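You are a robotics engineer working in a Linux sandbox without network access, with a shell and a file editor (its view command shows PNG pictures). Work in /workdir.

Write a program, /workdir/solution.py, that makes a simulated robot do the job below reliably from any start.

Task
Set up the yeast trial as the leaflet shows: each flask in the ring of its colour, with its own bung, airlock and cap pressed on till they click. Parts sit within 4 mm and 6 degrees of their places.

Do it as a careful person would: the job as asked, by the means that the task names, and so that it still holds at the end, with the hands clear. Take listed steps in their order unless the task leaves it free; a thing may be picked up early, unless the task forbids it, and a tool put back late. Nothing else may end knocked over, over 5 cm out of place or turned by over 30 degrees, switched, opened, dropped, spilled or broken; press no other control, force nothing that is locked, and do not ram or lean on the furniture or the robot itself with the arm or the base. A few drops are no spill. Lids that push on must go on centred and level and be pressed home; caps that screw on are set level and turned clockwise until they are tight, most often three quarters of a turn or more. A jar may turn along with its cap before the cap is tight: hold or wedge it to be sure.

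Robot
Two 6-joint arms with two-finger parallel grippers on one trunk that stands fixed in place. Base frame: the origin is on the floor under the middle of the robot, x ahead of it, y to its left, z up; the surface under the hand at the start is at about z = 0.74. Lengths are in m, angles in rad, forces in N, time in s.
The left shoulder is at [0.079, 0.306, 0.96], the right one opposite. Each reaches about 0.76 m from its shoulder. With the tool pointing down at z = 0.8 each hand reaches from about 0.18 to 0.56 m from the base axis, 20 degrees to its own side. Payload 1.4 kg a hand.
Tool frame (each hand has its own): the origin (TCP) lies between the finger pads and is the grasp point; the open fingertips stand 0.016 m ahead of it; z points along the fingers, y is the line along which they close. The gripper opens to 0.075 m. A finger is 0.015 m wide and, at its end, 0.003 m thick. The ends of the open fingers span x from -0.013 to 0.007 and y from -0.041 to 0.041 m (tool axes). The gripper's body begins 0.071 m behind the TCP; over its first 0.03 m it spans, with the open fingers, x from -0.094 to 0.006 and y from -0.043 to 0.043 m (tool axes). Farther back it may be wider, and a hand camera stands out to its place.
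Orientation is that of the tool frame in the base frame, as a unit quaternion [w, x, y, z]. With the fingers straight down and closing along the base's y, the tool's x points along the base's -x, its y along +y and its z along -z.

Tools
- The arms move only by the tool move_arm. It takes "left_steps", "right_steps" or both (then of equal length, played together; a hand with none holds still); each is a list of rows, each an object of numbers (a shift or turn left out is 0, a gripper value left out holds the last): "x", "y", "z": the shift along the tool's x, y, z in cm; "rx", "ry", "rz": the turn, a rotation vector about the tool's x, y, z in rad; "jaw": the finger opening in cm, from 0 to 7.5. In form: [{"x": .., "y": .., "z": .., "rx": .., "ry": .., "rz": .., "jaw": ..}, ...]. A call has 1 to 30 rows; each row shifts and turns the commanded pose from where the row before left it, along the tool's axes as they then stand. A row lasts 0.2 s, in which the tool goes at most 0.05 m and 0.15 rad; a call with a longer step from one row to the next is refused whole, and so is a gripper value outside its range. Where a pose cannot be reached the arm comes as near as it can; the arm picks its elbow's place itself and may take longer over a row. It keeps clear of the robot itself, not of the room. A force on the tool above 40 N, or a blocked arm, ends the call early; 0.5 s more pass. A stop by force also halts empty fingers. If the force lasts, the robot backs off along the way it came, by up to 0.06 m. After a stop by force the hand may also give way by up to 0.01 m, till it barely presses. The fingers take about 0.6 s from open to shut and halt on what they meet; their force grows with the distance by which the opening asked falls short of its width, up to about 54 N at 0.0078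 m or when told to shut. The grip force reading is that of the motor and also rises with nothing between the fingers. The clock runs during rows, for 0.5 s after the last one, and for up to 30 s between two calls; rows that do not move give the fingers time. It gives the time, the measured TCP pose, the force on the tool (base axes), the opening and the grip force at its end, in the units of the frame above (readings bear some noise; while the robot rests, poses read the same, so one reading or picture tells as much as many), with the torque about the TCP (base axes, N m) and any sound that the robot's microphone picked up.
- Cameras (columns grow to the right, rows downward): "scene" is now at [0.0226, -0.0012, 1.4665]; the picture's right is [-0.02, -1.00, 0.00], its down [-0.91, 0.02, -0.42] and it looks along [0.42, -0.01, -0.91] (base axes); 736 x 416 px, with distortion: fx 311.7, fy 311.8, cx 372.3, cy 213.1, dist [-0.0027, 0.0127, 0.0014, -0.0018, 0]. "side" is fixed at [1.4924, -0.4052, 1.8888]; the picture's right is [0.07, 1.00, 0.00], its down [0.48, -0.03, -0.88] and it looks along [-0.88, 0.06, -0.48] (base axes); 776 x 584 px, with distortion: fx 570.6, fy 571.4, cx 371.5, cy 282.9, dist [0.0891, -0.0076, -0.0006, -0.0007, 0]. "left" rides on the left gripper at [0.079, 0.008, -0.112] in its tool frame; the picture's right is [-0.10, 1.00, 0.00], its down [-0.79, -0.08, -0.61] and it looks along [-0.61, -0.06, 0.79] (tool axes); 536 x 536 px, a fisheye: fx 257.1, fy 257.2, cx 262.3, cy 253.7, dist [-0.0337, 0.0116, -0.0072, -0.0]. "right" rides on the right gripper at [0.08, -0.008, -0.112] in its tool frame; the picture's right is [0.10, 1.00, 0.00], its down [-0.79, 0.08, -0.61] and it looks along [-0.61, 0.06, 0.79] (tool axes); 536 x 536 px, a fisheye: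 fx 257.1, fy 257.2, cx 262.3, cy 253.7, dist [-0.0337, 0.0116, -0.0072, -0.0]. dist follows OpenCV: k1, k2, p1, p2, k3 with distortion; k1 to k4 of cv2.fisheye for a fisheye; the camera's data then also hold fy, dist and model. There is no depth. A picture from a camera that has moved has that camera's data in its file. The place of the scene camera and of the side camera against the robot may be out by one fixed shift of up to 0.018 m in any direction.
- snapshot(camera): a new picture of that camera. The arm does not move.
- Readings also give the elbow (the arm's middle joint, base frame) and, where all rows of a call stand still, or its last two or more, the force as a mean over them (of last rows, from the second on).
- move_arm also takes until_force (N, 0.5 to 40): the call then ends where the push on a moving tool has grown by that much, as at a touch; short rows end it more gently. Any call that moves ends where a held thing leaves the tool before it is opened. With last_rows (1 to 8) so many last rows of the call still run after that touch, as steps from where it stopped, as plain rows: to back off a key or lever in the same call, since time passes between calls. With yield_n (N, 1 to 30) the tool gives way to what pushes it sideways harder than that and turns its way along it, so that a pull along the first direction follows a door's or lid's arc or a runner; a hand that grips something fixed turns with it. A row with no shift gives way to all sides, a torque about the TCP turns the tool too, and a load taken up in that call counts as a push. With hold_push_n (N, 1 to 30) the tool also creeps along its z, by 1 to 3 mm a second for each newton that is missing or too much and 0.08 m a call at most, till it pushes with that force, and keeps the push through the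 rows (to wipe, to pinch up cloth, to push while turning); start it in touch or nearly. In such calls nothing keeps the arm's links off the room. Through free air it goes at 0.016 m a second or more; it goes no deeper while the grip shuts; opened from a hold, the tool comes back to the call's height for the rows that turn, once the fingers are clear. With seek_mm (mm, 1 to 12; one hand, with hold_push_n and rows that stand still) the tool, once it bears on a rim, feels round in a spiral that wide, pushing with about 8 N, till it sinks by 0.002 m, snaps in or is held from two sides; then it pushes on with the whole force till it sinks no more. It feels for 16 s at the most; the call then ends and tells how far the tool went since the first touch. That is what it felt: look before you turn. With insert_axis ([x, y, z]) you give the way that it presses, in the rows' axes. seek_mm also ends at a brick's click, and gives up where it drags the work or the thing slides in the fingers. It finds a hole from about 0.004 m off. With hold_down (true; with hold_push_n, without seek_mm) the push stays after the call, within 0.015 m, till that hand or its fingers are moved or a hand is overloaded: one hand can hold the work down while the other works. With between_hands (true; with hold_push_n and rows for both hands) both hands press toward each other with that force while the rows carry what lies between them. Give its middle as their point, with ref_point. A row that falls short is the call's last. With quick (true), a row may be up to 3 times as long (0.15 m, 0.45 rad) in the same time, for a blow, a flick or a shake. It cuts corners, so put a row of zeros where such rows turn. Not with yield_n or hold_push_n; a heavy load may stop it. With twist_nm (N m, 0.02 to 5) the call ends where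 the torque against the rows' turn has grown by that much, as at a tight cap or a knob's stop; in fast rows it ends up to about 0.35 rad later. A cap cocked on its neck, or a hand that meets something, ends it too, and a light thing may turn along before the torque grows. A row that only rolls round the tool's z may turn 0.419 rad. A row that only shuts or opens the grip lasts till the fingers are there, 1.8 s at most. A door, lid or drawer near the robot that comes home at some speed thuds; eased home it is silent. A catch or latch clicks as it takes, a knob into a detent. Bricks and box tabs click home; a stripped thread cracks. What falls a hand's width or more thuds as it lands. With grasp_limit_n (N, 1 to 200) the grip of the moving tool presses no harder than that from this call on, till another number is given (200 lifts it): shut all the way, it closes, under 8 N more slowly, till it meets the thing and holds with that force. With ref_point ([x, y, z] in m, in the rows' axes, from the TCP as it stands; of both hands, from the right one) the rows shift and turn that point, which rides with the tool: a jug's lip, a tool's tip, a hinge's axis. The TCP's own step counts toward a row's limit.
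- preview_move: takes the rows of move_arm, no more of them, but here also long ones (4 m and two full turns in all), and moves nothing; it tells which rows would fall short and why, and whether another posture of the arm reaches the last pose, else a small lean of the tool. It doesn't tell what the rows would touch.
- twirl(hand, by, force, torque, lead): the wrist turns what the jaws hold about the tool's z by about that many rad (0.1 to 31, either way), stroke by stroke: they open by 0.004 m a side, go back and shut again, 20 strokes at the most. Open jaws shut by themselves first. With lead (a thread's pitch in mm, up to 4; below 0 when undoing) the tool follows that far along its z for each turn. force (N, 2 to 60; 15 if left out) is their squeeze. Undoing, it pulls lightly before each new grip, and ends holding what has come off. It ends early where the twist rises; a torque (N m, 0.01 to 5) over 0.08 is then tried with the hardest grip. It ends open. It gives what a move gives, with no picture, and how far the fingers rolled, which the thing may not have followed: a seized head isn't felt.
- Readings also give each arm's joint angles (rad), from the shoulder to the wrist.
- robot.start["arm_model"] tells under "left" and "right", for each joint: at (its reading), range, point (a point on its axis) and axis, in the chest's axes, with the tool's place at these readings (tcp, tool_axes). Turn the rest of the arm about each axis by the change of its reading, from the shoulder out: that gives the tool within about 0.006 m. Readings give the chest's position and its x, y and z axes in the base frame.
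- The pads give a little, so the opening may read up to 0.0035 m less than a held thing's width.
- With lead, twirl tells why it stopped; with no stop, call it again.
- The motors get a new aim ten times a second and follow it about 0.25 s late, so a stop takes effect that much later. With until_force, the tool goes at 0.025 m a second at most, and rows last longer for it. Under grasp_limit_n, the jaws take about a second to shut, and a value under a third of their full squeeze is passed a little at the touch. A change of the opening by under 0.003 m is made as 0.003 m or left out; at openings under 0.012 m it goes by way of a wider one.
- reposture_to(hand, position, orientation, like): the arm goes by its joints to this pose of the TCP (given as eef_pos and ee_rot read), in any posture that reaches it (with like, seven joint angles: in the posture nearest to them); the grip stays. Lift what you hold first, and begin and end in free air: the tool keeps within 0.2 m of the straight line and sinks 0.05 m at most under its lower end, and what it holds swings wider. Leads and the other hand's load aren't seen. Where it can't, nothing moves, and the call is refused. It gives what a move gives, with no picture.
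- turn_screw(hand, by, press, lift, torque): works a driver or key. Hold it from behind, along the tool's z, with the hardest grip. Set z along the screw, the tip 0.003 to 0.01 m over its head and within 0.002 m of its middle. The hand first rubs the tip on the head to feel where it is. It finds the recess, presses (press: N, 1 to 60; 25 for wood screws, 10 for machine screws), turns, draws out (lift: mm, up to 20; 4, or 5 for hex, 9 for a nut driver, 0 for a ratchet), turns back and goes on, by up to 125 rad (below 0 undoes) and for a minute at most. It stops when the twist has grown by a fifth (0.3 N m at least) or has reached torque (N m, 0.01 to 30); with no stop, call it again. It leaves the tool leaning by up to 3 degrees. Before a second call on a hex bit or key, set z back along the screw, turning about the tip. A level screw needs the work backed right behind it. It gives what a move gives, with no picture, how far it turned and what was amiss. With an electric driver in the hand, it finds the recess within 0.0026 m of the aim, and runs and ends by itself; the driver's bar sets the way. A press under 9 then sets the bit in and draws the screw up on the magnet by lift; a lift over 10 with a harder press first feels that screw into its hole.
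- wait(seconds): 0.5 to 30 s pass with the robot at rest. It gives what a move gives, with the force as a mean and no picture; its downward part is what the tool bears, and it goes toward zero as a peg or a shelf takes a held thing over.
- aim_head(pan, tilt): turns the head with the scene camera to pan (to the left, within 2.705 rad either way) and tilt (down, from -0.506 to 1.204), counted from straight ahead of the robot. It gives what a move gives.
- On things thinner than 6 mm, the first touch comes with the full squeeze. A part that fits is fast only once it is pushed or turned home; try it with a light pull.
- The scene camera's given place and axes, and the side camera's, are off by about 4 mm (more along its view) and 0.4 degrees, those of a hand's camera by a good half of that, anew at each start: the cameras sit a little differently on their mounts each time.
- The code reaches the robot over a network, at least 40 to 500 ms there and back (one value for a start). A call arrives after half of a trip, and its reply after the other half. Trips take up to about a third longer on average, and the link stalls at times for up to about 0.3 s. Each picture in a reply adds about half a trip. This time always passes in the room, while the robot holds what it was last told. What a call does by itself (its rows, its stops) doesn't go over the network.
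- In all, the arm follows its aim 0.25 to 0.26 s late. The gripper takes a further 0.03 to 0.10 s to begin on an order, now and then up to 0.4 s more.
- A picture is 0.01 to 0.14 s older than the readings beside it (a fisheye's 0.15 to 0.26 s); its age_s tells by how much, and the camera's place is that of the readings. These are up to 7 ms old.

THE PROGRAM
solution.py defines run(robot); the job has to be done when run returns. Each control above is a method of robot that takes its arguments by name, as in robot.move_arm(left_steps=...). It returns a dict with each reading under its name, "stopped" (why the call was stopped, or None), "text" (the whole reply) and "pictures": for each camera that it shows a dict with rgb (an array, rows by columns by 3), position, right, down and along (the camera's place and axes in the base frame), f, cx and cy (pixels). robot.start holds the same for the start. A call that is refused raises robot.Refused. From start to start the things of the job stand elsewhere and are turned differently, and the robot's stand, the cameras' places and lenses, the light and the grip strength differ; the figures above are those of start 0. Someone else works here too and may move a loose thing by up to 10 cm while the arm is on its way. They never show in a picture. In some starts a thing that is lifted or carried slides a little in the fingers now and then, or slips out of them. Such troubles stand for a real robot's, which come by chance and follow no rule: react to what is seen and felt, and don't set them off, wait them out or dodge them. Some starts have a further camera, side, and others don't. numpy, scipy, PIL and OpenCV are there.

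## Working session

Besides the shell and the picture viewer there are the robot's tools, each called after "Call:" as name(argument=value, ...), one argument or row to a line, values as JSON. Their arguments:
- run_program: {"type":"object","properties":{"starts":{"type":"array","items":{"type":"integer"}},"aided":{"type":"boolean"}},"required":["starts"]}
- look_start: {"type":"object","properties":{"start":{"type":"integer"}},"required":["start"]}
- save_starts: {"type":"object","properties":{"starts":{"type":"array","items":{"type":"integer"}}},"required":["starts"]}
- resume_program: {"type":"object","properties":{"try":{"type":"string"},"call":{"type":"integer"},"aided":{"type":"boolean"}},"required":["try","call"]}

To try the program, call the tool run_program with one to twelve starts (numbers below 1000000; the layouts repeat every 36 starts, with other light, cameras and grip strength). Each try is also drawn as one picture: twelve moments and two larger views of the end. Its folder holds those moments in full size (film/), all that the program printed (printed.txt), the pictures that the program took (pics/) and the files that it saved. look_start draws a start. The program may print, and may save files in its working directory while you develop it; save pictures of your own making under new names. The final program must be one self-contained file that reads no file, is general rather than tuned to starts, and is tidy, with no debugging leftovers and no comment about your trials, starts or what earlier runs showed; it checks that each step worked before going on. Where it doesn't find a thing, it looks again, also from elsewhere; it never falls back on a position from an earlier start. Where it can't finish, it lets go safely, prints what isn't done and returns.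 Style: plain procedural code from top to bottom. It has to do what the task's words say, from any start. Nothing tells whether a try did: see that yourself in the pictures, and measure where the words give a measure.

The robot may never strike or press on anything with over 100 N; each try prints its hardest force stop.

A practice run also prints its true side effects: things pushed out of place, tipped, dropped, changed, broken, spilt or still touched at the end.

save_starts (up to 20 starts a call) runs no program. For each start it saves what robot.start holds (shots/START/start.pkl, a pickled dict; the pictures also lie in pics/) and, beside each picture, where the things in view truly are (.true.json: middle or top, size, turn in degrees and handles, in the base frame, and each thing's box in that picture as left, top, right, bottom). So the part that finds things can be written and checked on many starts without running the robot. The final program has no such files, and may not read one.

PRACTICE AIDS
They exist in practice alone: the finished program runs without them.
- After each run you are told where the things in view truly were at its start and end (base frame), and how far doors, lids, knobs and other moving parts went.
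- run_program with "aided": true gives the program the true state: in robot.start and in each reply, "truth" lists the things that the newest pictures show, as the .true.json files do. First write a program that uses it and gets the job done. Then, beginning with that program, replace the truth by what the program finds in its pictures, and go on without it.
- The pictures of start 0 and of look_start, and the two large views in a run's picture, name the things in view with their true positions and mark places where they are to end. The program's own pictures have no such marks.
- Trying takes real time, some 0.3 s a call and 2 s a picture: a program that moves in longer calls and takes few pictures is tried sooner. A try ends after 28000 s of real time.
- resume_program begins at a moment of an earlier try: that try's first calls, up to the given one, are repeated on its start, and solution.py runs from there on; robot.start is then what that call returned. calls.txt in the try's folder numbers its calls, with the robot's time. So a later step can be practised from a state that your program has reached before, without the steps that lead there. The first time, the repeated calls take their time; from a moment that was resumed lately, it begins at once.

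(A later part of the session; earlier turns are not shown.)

```bash
cd /workdir && cat src/f_find.py
```

```text
# ---------------------------------------------------------------- finding things

def plan_points(height, cell=CELL):
    """The work area as a grid of points; rows go along x and columns along y."""
    x, y = np.meshgrid(np.arange(AREA[0], AREA[1], cell), np.arange(AREA[2], AREA[3], cell), indexing="ij")
    return np.stack([x, y, np.full_like(x, height)], -1)


def flatten(view, images, points):
    """A view's images laid on a level grid, and how well it sees each point."""
    pixels = pixels_of(view, points)
    line = view["eye"] - points
    distance = np.linalg.norm(line, axis=-1)
    seen = (sample(view["robot"], pixels, cv2.INTER_NEAREST) > distance) & (distance < 0.6)
    return [sample(image, pixels) for image in images], (seen * line[..., 2] / distance ** 4).astype(np.float32)


def stencil(inside, outside):
    """A filter that gives 1 where all of inside is coloured and none of outside."""
    return (inside / inside.sum() - outside / outside.sum()).astype(np.float32)


def peaks(response, count, least, apart):
    response, found = response.copy(), []
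    while len(found) < count and response.max() > least:
        row, column = np.unravel_index(response.argmax(), response.shape)
        found.append((row, column))
        cv2.circle(response, (int(column), int(row)), int(apart), -9, -1)
    return found


def spot_rings(view):
    """Where one view shows the rings, by colour, if they are spaced as on the carrier."""
    points = plan_points(RING_LEVEL + 0.007)
    maps, weight = flatten(view, [view["tint"][colour] for colour in COLOURS], points)
    radius = np.hypot(*np.mgrid[-22:23, -22:23]) * CELL
    shape = stencil(np.abs(radius - 0.04) < 0.006, (radius < 0.024) | (np.abs(radius - 0.06) < 0.004))
    spots = {}
    for colour, tint in zip(COLOURS, maps):
        response = cv2.filter2D(tint * (weight > 0), -1, shape) * (cv2.blur((weight > 0) * 1.0, (25, 25)) > 0.8)
        for cell in peaks(response, 1, 0.25, 1):
            spots[colour] = points[cell]
    pairs = [(a, b) for a, b in itertools.combinations(spots, 2)
             if abs(np.linalg.norm(spots[a] - spots[b]) / RING_PITCH / (COLOURS.index(b) - COLOURS.index(a)) - 1) < 0.2]
    return {colour: spots[colour] for pair in pairs for colour in pair}


def riders(w):
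    """The rings and all that stands in them."""
    return [thing for thing in known_things(w) if thing["kind"] == "ring" or thing["placed"]]


def loosen_carrier(w, shift, twist):
    """Allows for the carrier having moved, and each flask within its ring."""
    middle = stored_pose(w, w["things"]["ring", "yellow"])[0]
    modes = np.zeros((len(w["x"]), 9))
    for thing in riders(w):
        rows, own = slice(thing["slot"], thing["slot"] + 3), 3 + 2 * COLOURS.index(thing["colour"])
        modes[rows, :3] = np.c_[np.eye(3)[:, :2] * shift, np.cross(UP, stored_pose(w, thing)[0] - middle) * twist]
        modes[rows, own:own + 2] = np.eye(3)[:, :2] * min(shift, 1.5 * MM) * thing["placed"]
    w["cov"] += modes @ modes.T


def set_rings(w, spots, shift, twist):
    order = np.array([COLOURS.index(colour) - 1 for colour in spots])
    step, middle = np.polyfit(order, np.array(list(spots.values())) * [1, 1, 0], 1)
    for n, colour in enumerate(COLOURS):
        set_thing(w, w["things"]["ring", colour], middle + (n - 1) * RING_PITCH * unit(step) + RING_LEVEL * UP, UP, 0.1 * MM, 0)
    loosen_carrier(w, shift, twist)


def sight(w, view, thing, pixel, point):
    """Updates the filter from the pixel at which a point of a part shows."""
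    set_camera(w, view)
    slopes = pixel_slopes(view, point[None])[0]
    rows = np.c_[np.cross(point, slopes), slopes] @ relative_twist(w, view, thing)
    constrain(w, rows, pixel - pixels_of(view, point), 3.0)


def find_rings(w, views):
    """Finds the carrier and ties both arms to it."""
    sightings = [(view, spot_rings(view)) for view in views]
    sightings = sorted([s for s in sightings if s[1]], key=lambda s: (-len(s[1]), np.linalg.norm(s[0]["eye"] - next(iter(s[1].values())))))
    if len({view["hand"] for view, _ in sightings}) < 2:
        return False
    set_rings(w, sightings[0][1], 0.05, 0.15)
    marks = [(view, w["things"]["ring", colour], pixels_of(view, point)) for view, spots in sightings for colour, point in spots.items()
             if np.linalg.norm(point - pose_of(w, w["things"]["ring", colour])[0]) < 0.11]
    for view, ring, pixel in marks:
        sight(w, view, ring, pixel, pose_of(w, ring)[0] + 0.007 * UP)
    set_rings(w, {colour: pose_of(w, w["things"]["ring", colour])[0] for colour in COLOURS}, 0.008, 0.03)
    for view in [view for view, _ in sightings] + views:
        observe(w, view)
    return True


def top_view(w, views, height):
    """The views merged into one picture from above, as logarithms of the colours."""
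    points = plan_points(height, FINE_CELL)
    total, weights = 0, 1e-3
    for view in views:
        level = np.log(view["picture"]["rgb"].astype(np.float32) + 8)
        (image, free), weight = flatten(view, [level, unexplained(w, view)], points)
        weight *= free + 0.001
        usual = np.median(image[weight > 0][::50], 0).mean() if weight.any() else 0
        total, weights = total + (image - usual) * weight[..., None], weights + weight[..., None]
    return points, total / weights


def best_matches(points, image, shape, size, count):
    """Places and frames at which a pattern (pieces, each an inside and an outside) fits an image best."""
    grid = np.moveaxis(np.mgrid[-size:size + 1, -size:size + 1] * FINE_CELL, 0, -1)
    best, angles = np.full(image.shape, -9, np.float32), np.zeros(image.shape)
    for angle in np.arange(-18, 18.1, 1) * DEG:
        pieces = shape(*np.moveaxis(grid @ spin(2, angle)[:2, :2], -1, 0))
        response = np.mean([np.sqrt(np.maximum(cv2.filter2D(image, -1, stencil(*piece)), 0)) for piece in pieces], 0) ** 2
        best, angles = np.maximum(best, response), np.where(response > best, angle, angles)
    return [(points[cell], spin(2, angles[cell])) for cell in peaks(best, count, 0.015, 0.26 / FINE_CELL)]


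def socket_shape(x, y):
    radii = [np.hypot(x, y + n * SOCKET_PITCH) for n in (-1, 0, 1)]
    return [(np.abs(r - 0.0105) < 0.003, (r < 0.004) + 0.2 * (np.abs(r - 0.019) < 0.002)) for r in radii]


def board_shape(x, y):
    sides = np.array([x, y, -x, -y]) - np.tile(BOARD_HALF, 2)[:, None, None] + 0.003
    beyond = sides.max(0)
    return [((np.abs(beyond) < 0.003) & (side == beyond), (np.abs(np.abs(beyond) - 0.012) < 0.003) & (side == beyond)) for side in sides]


def leaflet_shape(x, y):
    beyond = np.maximum(-x, np.abs(y) - LEAFLET_HALF)
    return [((beyond < 0) & (x < 0.025), (np.abs(beyond - 0.014) < 0.012) & (x < 0.025))]


def find_rack(w, views):
    points, image = top_view(w, views, SOCKET_TOP)
    for p, frame in best_matches(points, image[..., 1], socket_shape, 52, 1):
        w["sockets"] = [p + n * SOCKET_PITCH * frame[:, 1] for n in (-1, 0, 1)]
        w["rack"] = [drum(top, UP, 0.0155, -0.03, 0) for top in w["sockets"]]
        w["rack"].append(box((-0.021, -0.116, -0.04), (0.021, 0.116, RACK - SOCKET_TOP), p, frame))


def find_furniture(w, views):
    """Finds the boards and the leaflet, and notes what the hands must keep off."""
    points, image = top_view(w, views, BOARD)
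    on_table = cv2.erode(cv2.medianBlur(np.uint8(image[..., 1] > -0.55), 31) * image.any(-1), np.ones((7, 7)))
    lines = np.clip(cv2.GaussianBlur(image[..., 1], (0, 0), 3) - image[..., 1], 0, 0.1) * on_table
    white = np.clip(0.3 - image[..., 0] + image[..., 2], 0, 0.3) * (image[..., 2] > 0) * (points[..., 0] > 0.4)
    leaflets = best_matches(points + [0.005, 0, TABLE - BOARD], white.astype(np.float32), leaflet_shape, 122, 1)
    w["boards"] = best_matches(points + [0.002, 0, -BOARD], lines, board_shape, 110, 2)
    w["blocks"] = fixed_blocks() + w["rack"]
    w["blocks"] += [box((0, -0.22, -0.02), (0.12, 0.22, 0.31), p, frame @ spin(1, LEAFLET_LEAN)) for p, frame in leaflets]
    for p, frame in w["boards"]:
        w["blocks"].append(box(np.r_[-BOARD_HALF, TABLE - 0.02], np.r_[BOARD_HALF, BOARD], p, frame))
        for edge in np.vstack([np.diag(BOARD_HALF - 0.002), -np.diag(BOARD_HALF - 0.002)]):
            half = np.where(edge == 0, BOARD_HALF, 0.004)
            w["blocks"].append(box(np.r_[edge - half, TABLE - 0.02], np.r_[edge + half, BOARD_RIM], p, frame))
    return len(w["boards"]) == 2 and bool(leaflets)


def fixed_blocks():
    """The table, the robot's own stand, and what lies beyond the work area."""
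    return [box((0.1, -1, 0.5), (1.2, 1, TABLE)), box((-0.4, -0.5, 0.77), (0.165, 0.5, 0.855)),
            box((0.1, -1, 0.5), (1.2, AREA[2] + 0.02, 0.89)), drum(np.array([-0.05, 0, 0.85]), UP, 0.06, 0, 0.7),
            *[drum(shoulder(hand), UP, 0.055, -0.11, 0.03) for hand in HANDS]]


def floor_at(w, p):
    """Height of the board or the table under a point, and how far that surface stays level."""
    beyond = min([(np.abs((p - middle) @ frame)[:2] - BOARD_HALF).max() for middle, frame in w["boards"]], default=1)
    return (BOARD, -beyond - 0.005) if beyond < 0 else (TABLE, beyond)


def stand(w, thing, floor):
    """Tells the filter that a part stands level on a floor, if it looks so."""
    p, axis = stored_pose(w, thing)
    miss = floor - BULK[thing["kind"]][0, 1] - p[2]
    if abs(miss) < 0.005 and axis[2] > 0.985:
        constrain(w, state_rows(w, thing)[2:5], np.r_[miss, -axis[:2]], np.array([0.4 * MM, 0.4 * DEG, 0.4 * DEG]))


def stand_all(w, things):
    for thing in [thing for thing in things if thing["kind"] != "airlock"]:
        p = stored_pose(w, thing)[0]
        floor, level = floor_at(w, p)
        if level > (0.034 if thing["kind"] == "flask" else 0.02) and all(np.linalg.norm((p - s)[:2]) > 0.05 for s in w["sockets"]):
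            stand(w, thing, floor)


def unexplained(w, view):
    """The pixels of a view that no known part covers."""
    free = np.ones(view["robot"].shape, np.float32)
    angles = np.linspace(0, 2 * np.pi, 17)
    for kind, _, p, frame in scene_of(w, view).values():
        circles = [p + np.c_[r * np.cos(angles), r * np.sin(angles), np.full(17, z)] @ frame.T for r, z in SOLID[kind]]
        pixels = pixels_of(view, np.array(circles)).clip(-999, 999).astype(np.int32)
        if (p - view["eye"]) @ view["axes"][:, 2] < 0.03:
            continue
        if kind == "ring":
            cv2.polylines(free, list(pixels), True, 0, 5)
        else:
            cv2.fillConvexPoly(free, cv2.convexHull(pixels.reshape(-1, 2)), 0)
    return free


def colour_votes(w, views, height):
    """For each colour, the share of the views that show it at each point of a level grid."""
    points = plan_points(height)
    votes, total = 0, 1.0
    for view in views:
        maps, weight = flatten(view, [view["tint"][colour] for colour in COLOURS] + [unexplained(w, view)], points)
        weight = np.sqrt(np.maximum(weight, 0)) * maps[3]
        votes, total = votes + np.array(maps[:3]) * weight, total + weight
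    return points, dict(zip(COLOURS, votes / total))


def guesses(w, views, kinds, height):
    """Rough poses (kind, colour, middle, axis) for the missing parts, from the colours at one height."""
    if all(w["things"][key]["known"] for key in itertools.product(kinds, COLOURS)):
        return
    points, votes = colour_votes(w, views, height)
    x, y = np.mgrid[-20:21, -20:21] * CELL
    radius = np.hypot(x, y)
    headings = [np.array([np.cos(a), np.sin(a), 0]) for a in np.arange(24) * 15 * DEG]
    for colour in COLOURS:
        wanted = [kind for kind in kinds if not w["things"][kind, colour]["known"]]
        blobs = cv2.filter2D(votes[colour], -1, stencil(radius < 0.017, np.abs(radius - 0.03) < 0.003))
        for cell in peaks(blobs, 5, 0.06, 0.025 / CELL) if wanted else []:
            for kind, level, axis in STANCES["high" if height > 0.8 else "low"]:
                if kind in wanted:
                    yield from ((kind, colour, points[cell] * [1, 1, 0] + level * UP, a) for a in ([axis * UP] if axis else spin(2, np.arange(6) * 60 * DEG) @ BUNG_ON_SIDE))
        if "airlock" in wanted and height < 0.8:
            responses = []
            for axis in headings:
                along, across = x * axis[0] + y * axis[1], np.abs(x * axis[1] - y * axis[0])
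                shape = across < np.interp(along, [-0.044, -0.043, -0.02, -0.005, 0.042, 0.043], [-1, 0.005, 0.005, 0.0155, 0.0155, -1])
                grown = [cv2.dilate(shape.astype(np.uint8), np.ones((n, n))) > 0 for n in (3, 7)]
                responses.append(cv2.filter2D(votes[colour], -1, stencil(shape, grown[1] & ~grown[0])))
            for cell in peaks(np.max(responses, 0), 2, 0.15, 0.02 / CELL):
                axis = headings[np.argmax([response[cell] for response in responses])]
                for shift, sign in ((0, 1), (-0.012, 1), (0.015, -1), (0.03, -1)):
                    yield "airlock", colour, points[cell] + 0.004 * UP + shift * axis, sign * axis


def fit_guess(w, views, kind, colour, p, axis):
    """Fits a rough pose to the nearest views; gives the share of outline that agrees, and the pose."""
    views = [view for view in views if sample(view["robot"], pixels_of(view, p[None]), cv2.INTER_NEAREST)[0] > 0.9 * np.linalg.norm(p - view["eye"])]
    views = sorted(views, key=lambda view: np.linalg.norm(p - view["eye"]))[:7 if kind == "flask" else 5]
    scenes = [scene_of(w, view).values() for view in views]
    start = x = np.r_[p, axis]
    cov = spread(axis, np.array([8, 8, 5]) * MM, 0.03 if abs(axis[2]) > 0.9 else 0.3)
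    for reach in (7, 5, 4, 3, 2, 2):
        p, axis = x[:3], unit(x[3:])
        seen = [find_edges(view, (kind, colour, p, frame_of(axis)), scene, reach) for view, scene in zip(views, scenes)]
        count = 25 + sum(len(edges["offset"]) for edges in seen if edges)
        seen = [edges for edges in seen if edges and edges["found"].any()]
        if sum(edges["found"].sum() for edges in seen) < 0.35 * count:
            return 0, p, axis
        twist = pose_twist(p, axis)
        h, b = [sum(terms) for terms in zip(*[edge_terms(edges, np.zeros(6), 1.5 * reach) for edges in seen])]
        information = twist.T @ h @ twist
        x = start + posterior(cov, information) @ (twist.T @ b + information @ (x - start))
    return sum(agreement(edges) * len(edges["offset"]) for edges in seen) / count, x[:3], unit(x[3:])


def oddness(kind, p, axis):
    """What a loose part's score loses by floating, by lying under the table or by being upside down."""
    lowest = p[2] + np.min(SOLID[kind][:, 1] * axis[2] - SOLID[kind][:, 0] * np.hypot(*axis[:2]))
    return np.clip(12 * max(lowest - RACK, TABLE - 0.004 - lowest), 0, 0.15) + 0.05 * (axis[2] < -0.7)


def overlaps(w, kind, p, axis):
    parts = [thing for thing in known_things(w) if thing["kind"] != "ring" and not (thing["home"] and p[2] > stored_pose(w, thing)[0][2] + 0.03)]
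    solids = [drum(*pose_of(w, thing), *row) for thing in parts for row in BULK[thing["kind"]]]
    solids += w["rack"][:3] if axis[2] < 0.9 else []
    centres, radii = part_balls(kind, p[None], axis[None])
    return clearance(centres, 0.3 * radii, solids)[0] < 0


def other_stances(kind, p, axis):
    """Rough poses that a resting part could be mistaken for."""
    if kind == "airlock" and axis[2] < 0.7:
        return [(p + shift * axis, axis * [-1, -1, 1]) for shift in (0.015, 0.03)]
    if kind == "bung" and p[2] < 0.79:
        axes = [UP, -UP] + [spin(2, a) @ BUNG_ON_SIDE for a in np.arange(0, 360, 60) * DEG]
        return [(p * [1, 1, 0] + (BOARD + 0.012) * UP, other) for other in axes]
    return []


def better_stance(w, view, thing):
    """A quite different pose of a part that fits a close view much better than its present one, or None."""
    key, (p, axis) = (thing["kind"], thing["colour"]), pose_of(w, thing)
    fits = [fit_guess(w, [view], *key, *pose) for pose in [(p, axis)] + other_stances(thing["kind"], p, axis)]
    scores = [score - oddness(thing["kind"], middle, other) + 0.15 * (other @ axis > 0.9) for score, middle, other in fits]
    score, middle, other = fits[int(np.argmax(scores))]
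    return (middle, other) if score > 0.5 and other @ axis < 0.9 else None


def find_parts(w, views, least):
    """Looks in the views for all parts that are missing; gives those found."""
    found = []
    for view in views:
        set_camera(w, view)
    for kinds, heights in ((ORDER[:1], [0.098]), (ORDER[1:], [0.01, 0.08])):
        missing = [key for key in itertools.product(kinds, COLOURS) if not w["things"][key]["known"]]
        rough = [guess for height in heights for guess in guesses(w, views, kinds, BOARD + height)]
        rough += [(*key, *stored_pose(w, w["things"][key])) for key in missing if stored_pose(w, w["things"][key])[1].any()]
        fits = [(*fit_guess(w, views, *guess), *guess[:2]) for guess in rough]
        fits = [(score - oddness(kind, p, axis), p, axis, kind, colour) for score, p, axis, kind, colour in fits]
        for key in [key for key in missing if key[0] != "flask" and base_of(w, w["things"][key])["known"]]:
            p, axis = seat_of(w, w["things"][key])
            fits.append((*fit_guess(w, views, *key, p + DEPTH[key[0]] / 3 * axis, axis), *key))
        for score, p, axis, kind, colour in sorted(fits, key=lambda fit: -fit[0]):
            thing = w["things"][kind, colour]
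            if score > least and not thing["known"] and not overlaps(w, kind, p, axis):
                set_thing(w, thing, p, axis, 3 * MM, 0.03 if abs(axis[2]) > 0.95 else 0.08)
                thing["score"] = score
                found.append(thing)
    return found
```

```bash
cd /workdir && cat src/g_plan.py src/h_look.py
```

```text
# ---------------------------------------------------------------- choosing grips

def base_of(w, thing):
    """The part that a part goes into or onto."""
    return w["things"][(("ring",) + ORDER)[ORDER.index(thing["kind"])], thing["colour"]]


def seat_of(w, thing):
    """Where a part's middle and axis are once it is home."""
    p, axis = pose_of(w, base_of(w, thing))
    return p + SEAT[thing["kind"]] * axis, axis


def sits_in_seat(w, thing):
    """Whether a flask stands in its ring, or another part has entered its seat."""
    if not base_of(w, thing)["known"]:
        return False
    (p, axis), seat = pose_of(w, thing), seat_of(w, thing)[0]
    height, aside = p[2] - seat[2], np.linalg.norm((p - seat)[:2])
    if thing["kind"] == "flask":
        return abs(height) < 0.003 and aside < 0.0045 and axis[2] > np.cos(4 * DEG)
    return -0.004 < height < DEPTH[thing["kind"]] - 0.003 and aside < 0.006 and axis[2] > np.cos(15 * DEG)


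def grips_of(feet, pinch):
    """Ways to hold a part across its axis: its middle and axis in the tool frame, and a cost."""
    angle, foot = [v.ravel() for v in np.meshgrid(np.arange(-135, 136, 5) * DEG, feet)]
    height = foot + (0.016 - pinch[2]) * np.abs(np.cos(angle)) + 0.009 * np.abs(np.sin(angle))
    axis = UP @ tool_axes(0, angle)
    return [pinch - height[:, None] * axis, axis, 0.4 * (foot > feet[0]) + 150 * (pinch[2] - PINCH[2])]


def makeshift_grips(kind):
    """More grips, good enough to move a part out of an awkward place."""
    middle, axis, cost = [np.concatenate(v) for v in zip(*[grips_of(MAKESHIFT_FEET[kind], pinch) for pinch in (PINCH, TIP_PINCH)])]
    return [middle, axis, cost + 0.5]


def holding_poses(middle, own_axis, p, axis, spins):
    """Tool poses, for each grip and each spin about the axis, at which a held part has this pose."""
    y = unit([0, 1, 0] - own_axis[:, 1:2] * own_axis)
    axes = frame_of(axis) @ spin(2, spins) @ np.stack([np.cross(y, own_axis), y, own_axis], 1)[:, None]
    return p - np.einsum("ksij,kj->ksi", axes, middle), axes


def rate_grips(w, hand, thing, grips, p, axis, pressing=False):
    """For each grip of a part at this pose: the least cost, and the spin and opening that give it.

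    The margins are smaller once the part is held, since a real grip is never quite the planned one.
    """
    lying = abs(axis[2]) < 0.7
    rolls = np.arange(-40, 41, 10) * DEG
    spins = np.r_[rolls, rolls + np.pi] if lying else np.arange(0, 360, 10) * DEG
    tool, axes = holding_poses(*grips[:2], p, axis, spins)
    shifts = [0 * tool, -0.02 * axes[..., 2], -BACK_OFF * axes[..., 2], 0 * tool + 0.02 * UP, 0 * tool + LIFT[thing["kind"]] * UP]
    joints, margin = solve_joints(w, hand, tool + np.array(shifts), axes)
    margin = margin.min(0)
    slack = 1.0 if thing["hand"] else 0.0
    usable = (margin > 0.04 * (1 - slack)) & (axes[..., 2, 2] < 0.2 + 0.1 * slack)
    gaps = WIDTH[thing["kind"]] + np.array(SIDE_ROOM)
    cost = np.full((len(gaps),) + usable.shape, np.inf)
    own = [drum(p, axis, *row) for row in BULK[thing["kind"]]]
    solids = solids_of(w, None, [thing])
    under = [clearance((p - 0.004 * UP)[None, None], np.zeros(1), [s])[0] < 0.04 and np.linalg.norm((s[0] - p)[:2]) < 0.005
             or s[0][2] + s[2][2] < BOARD + 0.001 for s in solids]
    firm, loose = [[s for s, below in zip(solids, under) if below == wanted] for wanted in (True, False)]
    for n, gap in enumerate(gaps):
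        q = joints[:, usable]
        centres, radii = robot_balls(w, hand, q.reshape(-1, 6), gap)
        centres = centres.reshape(*q.shape[:2], len(radii), 3).swapaxes(0, 1).reshape(q.shape[1], len(q) * len(radii), 3)
        body = np.tile(np.arange(len(radii)) >= 2 * len(FINGER), len(q))
        radii = np.tile(radii + np.minimum(0.35 * (radii - radii.min()), 0.008), len(q))
        room = clearance(centres, radii, firm)
        free = (room > (0.3 - 3 * slack) * MM) & (clearance(centres[:, body], radii[body], own) > -0.01 * slack)
        room[free] = np.minimum(clearance(centres[free], radii, loose), np.where(room[free] < 0, room[free], 1))
        cost[n][usable] = np.where(free & (room > -(3 + 3 * slack) * MM), 2.5 * np.exp(-np.maximum(room, -0.01) / 0.003) + 0.3 * np.exp(-room / 0.015) + 0.35 * n, np.inf)
    cost += 0.06 / np.maximum(margin, 0.04) + (6 * axes[..., 2, 1] ** 2 if lying else 0)
    if pressing:
        softness = FIRM_PUSH * give(w, hand, joints[0], p) / MOST_GIVE
        cost += 0.7 * softness ** 2 + (softness > 0.97) * (5 if thing["placed"] else 0.4)
    cost = cost.swapaxes(0, 1).reshape(len(tool), -1)
    best = cost.argmin(1)
    return cost.min(1), spins[best % len(spins)], gaps[best // len(spins)]


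def rate_seating(w, hand, thing, grips):
    """As rate_grips() for a part's seat; the camera sees the part best from the side."""
    cost, spins, gaps = rate_grips(w, hand, thing, grips, *seat_of(w, thing), thing["kind"] != "flask")
    angle = np.arctan2(-grips[1][:, 0], -grips[1][:, 2])
    return cost + np.where(angle < 0, 1, 0.2) * (angle / (np.pi / 2)) ** 2, spins, gaps


def free_spots(w, thing):
    """Poses on the boards and between them where a part can be put down, with much room around."""
    kind = thing["kind"]
    middles = np.array([p for p, _ in w["boards"]])
    low, high = middles.min(0) - [0.12, 0.1, 0], middles.max(0) + [0.12, 0.1, 0]
    solids = [s for s in solids_of(w, None, [thing]) if s[0][2] + s[2][2] > BOARD + 0.001]
    size = max(BULK[kind][:, 0].max(), 0.043 if kind == "airlock" else 0)
    spots = []
    for x, y in itertools.product(np.arange(max(low[0], 0.26), high[0], 0.025), np.arange(low[1], high[1], 0.025)):
        floor, level = floor_at(w, np.array([x, y, BOARD]))
        p = np.array([x, y, floor])
        room = clearance(p[None, None] + 0.012 * UP, np.array([size]), solids)[0]
        if level > size + 0.004 and room > 0.008:
            spots.append((room, p))
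    chosen = []
    for room, p in sorted(spots, key=lambda spot: 0.03 * np.linalg.norm(spot[1][:2] - [0.4, 0]) - spot[0]):
        if all(np.linalg.norm(p - other) > 0.06 for other in chosen):
            chosen.append(p)
    poses = [(p - BULK[kind][0, 1] * UP, UP) for p in chosen if kind != "airlock"]
    if kind == "airlock" or kind == "bung" and pose_of(w, thing)[1][2] < 0.7:
        poses += [(p + (WIDTH[kind] / 2 + 0.5 * MM) * UP, spin(2, a)[:, 0]) for p in chosen for a in np.arange(0, 360, 30) * DEG]
    return poses


def best_move(hand, thing, grips, taking, onward, goal):
    """The cheapest way for a hand to take a part, given the cost of going on with each grip."""
    cost = taking[0] + grips[2] + onward
    k = cost.argmin()
    return dict(cost=cost[k], hand=hand, thing=thing, grip=[g[k:k + 1] for g in grips], spin=taking[1][k], gap=taking[2][k], goal=goal)


def rate_some(w, hand, thing, grips, goal, others):
    """The costs of rate_grips(), worked out only for the grips whose other costs are finite."""
    keep, cost = np.isfinite(others), np.full(len(others), np.inf)
    cost[keep] = rate_grips(w, hand, thing, [g[keep] for g in grips], *goal)[0]
    return cost


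def rough_choice(w, kind, grips, goal, others):
    """The least cost of holding a part at a goal, by reach and height alone, on top of other costs; and the hand."""
    choices = []
    for hand in HANDS:
        keep = np.isfinite(others[hand])
        spins = np.array([0, np.pi]) if abs(goal[1][2]) < 0.7 else np.arange(0, 360, 20) * DEG
        tool, axes = holding_poses(grips[0][keep], grips[1][keep], *goal, spins)
        margin = solve_joints(w, hand, np.array([tool, tool + LIFT[kind] * UP]), axes)[1].min(0)
        lowest = np.min([tool[..., 2] + axes[..., 2, :] @ ball[:3] - ball[3] for ball in np.vstack([WRIST, PALM[:1]])], 0)
        cost = np.where((margin > 0.04) & (lowest > BOARD + 0.008), 0.06 / np.maximum(margin, 0.04), np.inf)
        choices.append(((cost + others[hand][keep, None]).min(initial=np.inf), hand))
    return min(choices)


def plan_detour(w, thing, grips, goals, seating, best):
    """A move to one of the goals, from which the part can be taken anew, if that is cheaper than the best so far."""
    last_grips = grips_of(GRIP_FEET[thing["kind"]], PINCH)
    taking = {hand: rate_grips(w, hand, thing, grips, *pose_of(w, thing)) for hand in HANDS}
    costs = {hand: taking[hand][0] + grips[2] for hand in HANDS}
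    if DETOUR + 1 + np.min(list(costs.values())) + np.min(list(seating.values())) >= best["cost"]:
        return best
    routes = [(rough_choice(w, thing["kind"], grips, goal, costs), rough_choice(w, thing["kind"], last_grips, goal, seating), goal) for goal in goals]
    routes.sort(key=lambda route: route[0][0] + route[1][0] + w["rng"].uniform(0, 0.15))
    for n, ((there, first), (on, second), goal) in enumerate(routes[:60]):
        if there + on + DETOUR < best["cost"] - 0.2 and (n < 12 or np.isinf(best["cost"])):
            onward = DETOUR + (rate_some(w, second, thing, last_grips, goal, seating[second]) + seating[second]).min()
            onward += rate_some(w, first, thing, grips, goal, costs[first])
            best = min(best, best_move(first, thing, grips, taking[first], onward, goal), key=lambda move: move["cost"])
    return best


def plan_move(w, thing):
    """The next move of a part: to its seat, or else to a spot from which that can be done."""
    grips = grips_of(GRIP_FEET[thing["kind"]], PINCH)
    grips[2] += w["rng"].uniform(0, 0.5 * thing["failures"], len(grips[2]))
    taking = {hand: rate_grips(w, hand, thing, grips, *pose_of(w, thing), thing["placed"]) for hand in HANDS}
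    seating = {hand: rate_seating(w, hand, thing, grips)[0] * (not thing["placed"] or 0.1) for hand in HANDS}
    best = min((best_move(hand, thing, grips, taking[hand], seating[hand], None) for hand in HANDS), key=lambda move: move["cost"])
    for first_grips, extra in ((grips, 0), (makeshift_grips(thing["kind"]), 2)):
        if not thing["placed"] and best["cost"] > DETOUR + 1 + extra + np.min(list(seating.values())):
            best = plan_detour(w, thing, first_grips, free_spots(w, thing), seating, best)
    return best


def plan_clearing(w, thing):
    """A move that takes a loose part away from beside one that cannot be gripped."""
    p, best = pose_of(w, thing)[0], dict(cost=np.inf)
    loose = [other for other in known_things(w) if other is not thing and not among(other, riders(w))]
    for other in sorted(loose, key=lambda other: np.linalg.norm(pose_of(w, other)[0] - p)):
        if np.isinf(best["cost"]) and np.linalg.norm(pose_of(w, other)[0] - p) < 0.15:
            goals = [goal for goal in free_spots(w, other) if np.linalg.norm(goal[0] - p) > 0.17]
            anyhow = dict.fromkeys(HANDS, grips_of(GRIP_FEET[other["kind"]], PINCH)[2])
            best = plan_detour(w, other, makeshift_grips(other["kind"]), goals, anyhow, best)
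    return best


# ---------------------------------------------------------------- looking

def allow_shift(w, things):
    """Widens the estimates of parts that may have slid or been nudged."""
    if any(thing["kind"] == "ring" or thing["placed"] for thing in things):
        loosen_carrier(w, 4 * MM, 1.5 * DEG)
    for thing in things:
        if thing["hand"] or thing["placed"] and not thing["home"]:
            loosen(w, thing, 4 * MM, (1 if thing["kind"] == "flask" else 4) * DEG, 0)
        elif thing["kind"] != "ring" and not thing["home"]:
            loosen(w, thing, np.array([4, 4, 1.5]) * MM, DEG, 4 * DEG)


def shown_share(fits, things, least):
    """Share of the parts' outlines that the fits confirm; 1 if fewer than the least points were in view."""
    pairs = np.array([fit.get((thing["kind"], thing["colour"]), (0, 0)) for fit in fits for thing in things]).reshape(-1, 2)
    return pairs.prod(1).sum() / pairs[:, 0].sum() if pairs[:, 0].sum() >= least else 1.0


def look(w, hand, *wanted):
    """Takes a picture at rest and updates the filter; the wanted parts must be where they were thought to be."""
    take_reading(w, w["robot"].wait(seconds=0.5))
    view = take_view(w, hand)
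    renew_play(w, view["q"])
    before = w["x"].copy(), w["cov"].copy()
    fits = observe(w, view)
    poor = [key for key, (count, share) in fits.items() if count >= 15 and share < 0.6 and among(w["things"][key], wanted)]
    if poor:
        first = w["x"], w["cov"]
        w["x"], w["cov"] = before
        allow_shift(w, [w["things"][key] for key in poor])
        again = observe(w, view)
        if any(again.get(key, (0, 0))[1] > max(0.55, fits[key][1] + 0.25) for key in poor):
            fits = again
        else:
            w["x"], w["cov"] = first
            set_camera(w, view)
    view["fits"] = fits
    for key, (count, share) in fits.items():
        thing = w["things"][key]
        if count >= 25 and (share < 0.15 or share > 0.6) and (among(thing, wanted) or not among(thing, riders(w))):
            thing["doubted"] = share < 0.15
    w["things"]["ring", "yellow"]["doubted"] |= shown_share([fits], riders(w), 150) < 0.12
    for thing in wanted:
        if thing["doubted"]:
            w["evidence"] = [] if thing["hand"] else [view]
            raise Trouble("the %(colour)s %(kind)s is not where it was" % thing)
    return view


def rest(w, hand):
    if np.abs(w["q"][hand] - REST[hand]).max() > 0.05:
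        travel(w, hand, REST[hand], OPEN)


def survey_posture(w, hand, x, y, heading, pitch):
    """Joint angles for a survey pose, raised over whatever stands there; None if there is no room."""
    side = HANDS[hand]
    p = np.array([x, y * side, SURVEY_HEIGHT]) + np.arange(0, 0.1, 0.015)[:, None] * UP
    q, margin = solve_joints(w, hand, p, np.tile(tool_axes(heading * side * DEG, pitch * DEG), (len(p), 1, 1)))
    return next(iter(q[(margin > 0.02) & (room_along(w, hand, q, solids_of(w, hand)) > 0.025)]), None)


def tour(w, stops):
    """Pictures from the survey poses (hand, pose), one arm after the other."""
    views = []
    for hand in HANDS:
        for pose in [pose for name, pose in stops if name == hand]:
            rest(w, OTHER[hand])
            q = survey_posture(w, hand, *pose)
            if q is not None:
                travel(w, hand, q, OPEN)
                views.append(take_view(w, hand))
    return views


def search_views(w, views):
    """Finds the missing parts in the views, the clearest first."""
    found = []
    for least in (0.62, 0.5, 0.4):
        new = find_parts(w, views, least)
        for view in views if new else []:
            observe(w, view)
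        found += new
    return found


def survey(w):
    """Calibrates both arms and finds the furniture and the parts."""
    w["blocks"] = [box((-1, -1, 0), (1, 1, 0.9))]
    views = tour(w, list(itertools.product(HANDS, SURVEY)))
    for hand in HANDS:
        rest(w, hand)
        calibrate_mount(w, hand, [view for view in views if view["hand"] == hand])
    if not find_rings(w, views):
        raise Trouble("the rings were not found")
    find_rack(w, views)
    found = search_views(w, views)
    find_furniture(w, views)
    stand_all(w, found)
    for view in views:
        observe(w, view)


def follow_carrier(w, views):
    """Shifts the estimates of the rings and of all in them to where the views show the rings."""
    sightings = [spot_rings(view) for view in views]
    spots = {colour: np.median([s[colour] for s in sightings if colour in s], 0) for colour in COLOURS if any(colour in s for s in sightings)}
    if spots:
        places = {colour: pose_of(w, w["things"]["ring", colour])[0] for colour in COLOURS}
        set_rings(w, spots, 0.005, 2 * DEG)
        for thing in [thing for thing in known_things(w) if thing["placed"]]:
            state = w["x"][thing["slot"]:]
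            state[:2] += (pose_of(w, w["things"]["ring", thing["colour"]])[0] - places[thing["colour"]])[:2]


def drop_absent(w, views):
    """Follows the carrier if it has moved, and forgets the loose parts that are not at their places."""
    fits = [observe(w, view) for view in views]
    if shown_share(fits, riders(w), 150) < 0.25:
        follow_carrier(w, views)
        fits = [observe(w, view) for view in views]
    for thing in known_things(w):
        covered = thing["kind"] == "ring" or thing["home"] and (thing["kind"] != "flask" or w["things"]["bung", thing["colour"]]["placed"])
        absent = shown_share(fits, [thing], 40) < (0.2 if thing["home"] else 0.4) or thing["doubted"] and not thing["home"]
        if absent and not covered and not thing["hand"]:
            thing.update(known=False, placed=False, home=False)
        thing["doubted"] = False


def search(w):
    """Looks again for the parts that are lost or in doubt: first where they were, then everywhere."""
    lost = [thing for thing in w["things"].values() if thing["doubted"] or not thing["known"]]
    last = np.array([stored_pose(w, thing)[0][:2] for thing in lost])
    stops = sorted(itertools.product(HANDS, SURVEY), key=lambda s: np.linalg.norm(last - np.multiply(s[1][:2], [1, HANDS[s[0]]]), axis=1).min())
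    others = [(hand, pose + w["rng"].uniform(-1, 1, 4) * [0.04, 0.05, 25, 8]) for hand, pose in stops]
    views, w["evidence"] = w["evidence"], []
    for batch in (stops[:5], stops[5:], others):
        new = tour(w, sorted(batch, key=lambda stop: -stop[1][1]))
        drop_absent(w, new)
        views += new
        found = search_views(w, views)
        stand_all(w, found)
        for thing in found:
            thing["placed"] = thing["kind"] != "flask" and sits_in_seat(w, thing)
        if all(thing["known"] for thing in w["things"].values()):
            break


def watching_postures(w, hand, target, across):
    """Postures from which a free hand sees a point, best first; across is the other camera's line of sight."""
    position, camera = w["mount"][hand]
    azimuth, rise, distance, roll = [v.ravel() for v in np.meshgrid(
        np.arange(0, 360, 15) * DEG, np.array([8, 18, 28, 40]) * DEG, [0.21, 0.25, 0.3], np.array([-90, -45, 0, 45, 90]) * DEG)]
    axes = tool_axes(azimuth, np.pi / 2 - rise) @ spin(2, roll)
    line = axes[..., 2]
    axes = axes @ spin(1, 8 * DEG)
    p = target - distance[:, None] * line - axes @ position
    q, margin = solve_joints(w, hand, p, axes)
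    parallel = (unit(line[:, :2]) @ unit(across[:2])) ** 2
    cost = 2 * parallel + 5 * distance + 0.6 * rise + 0.05 / np.maximum(margin, 0.01) + 0.1 * np.abs(q - w["q"][hand]).max(1)
    usable = np.flatnonzero(margin > 0.05)
    solids = solids_of(w, hand)
    usable = usable[room_along(w, hand, q[usable], solids) > 0.025]
    sight = target - (np.linspace(0.035, 0.2, 12)[:, None, None] * line[usable]).swapaxes(0, 1)
    holder, radii = robot_balls(w, OTHER[hand], w["q"][OTHER[hand]][None], w["gap"][OTHER[hand]])
    blocked = np.min(np.linalg.norm(sight[:, :, None] - holder[0], axis=-1) - radii, (1, 2))
    blocked = np.minimum(blocked, clearance(sight, np.zeros(12), solids_of(w, None, [held_by(w, OTHER[hand])])) + 0.005)
    return q[usable[np.argsort(cost[usable] + 1.5 * np.exp(-np.maximum(blocked, -0.005) / 0.01))]]


def watch(w, hand, target):
    """Brings a free hand's camera to see a point from the side of the other's view; tells whether it could."""
    holder, axes = tool_pose(w, OTHER[hand])
    for q in watching_postures(w, hand, target, target - holder - axes @ w["mount"][OTHER[hand]][0])[:20:5]:
        if plan_way(w, hand, q):
            travel(w, hand, q, OPEN)
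            return True
    return False
```

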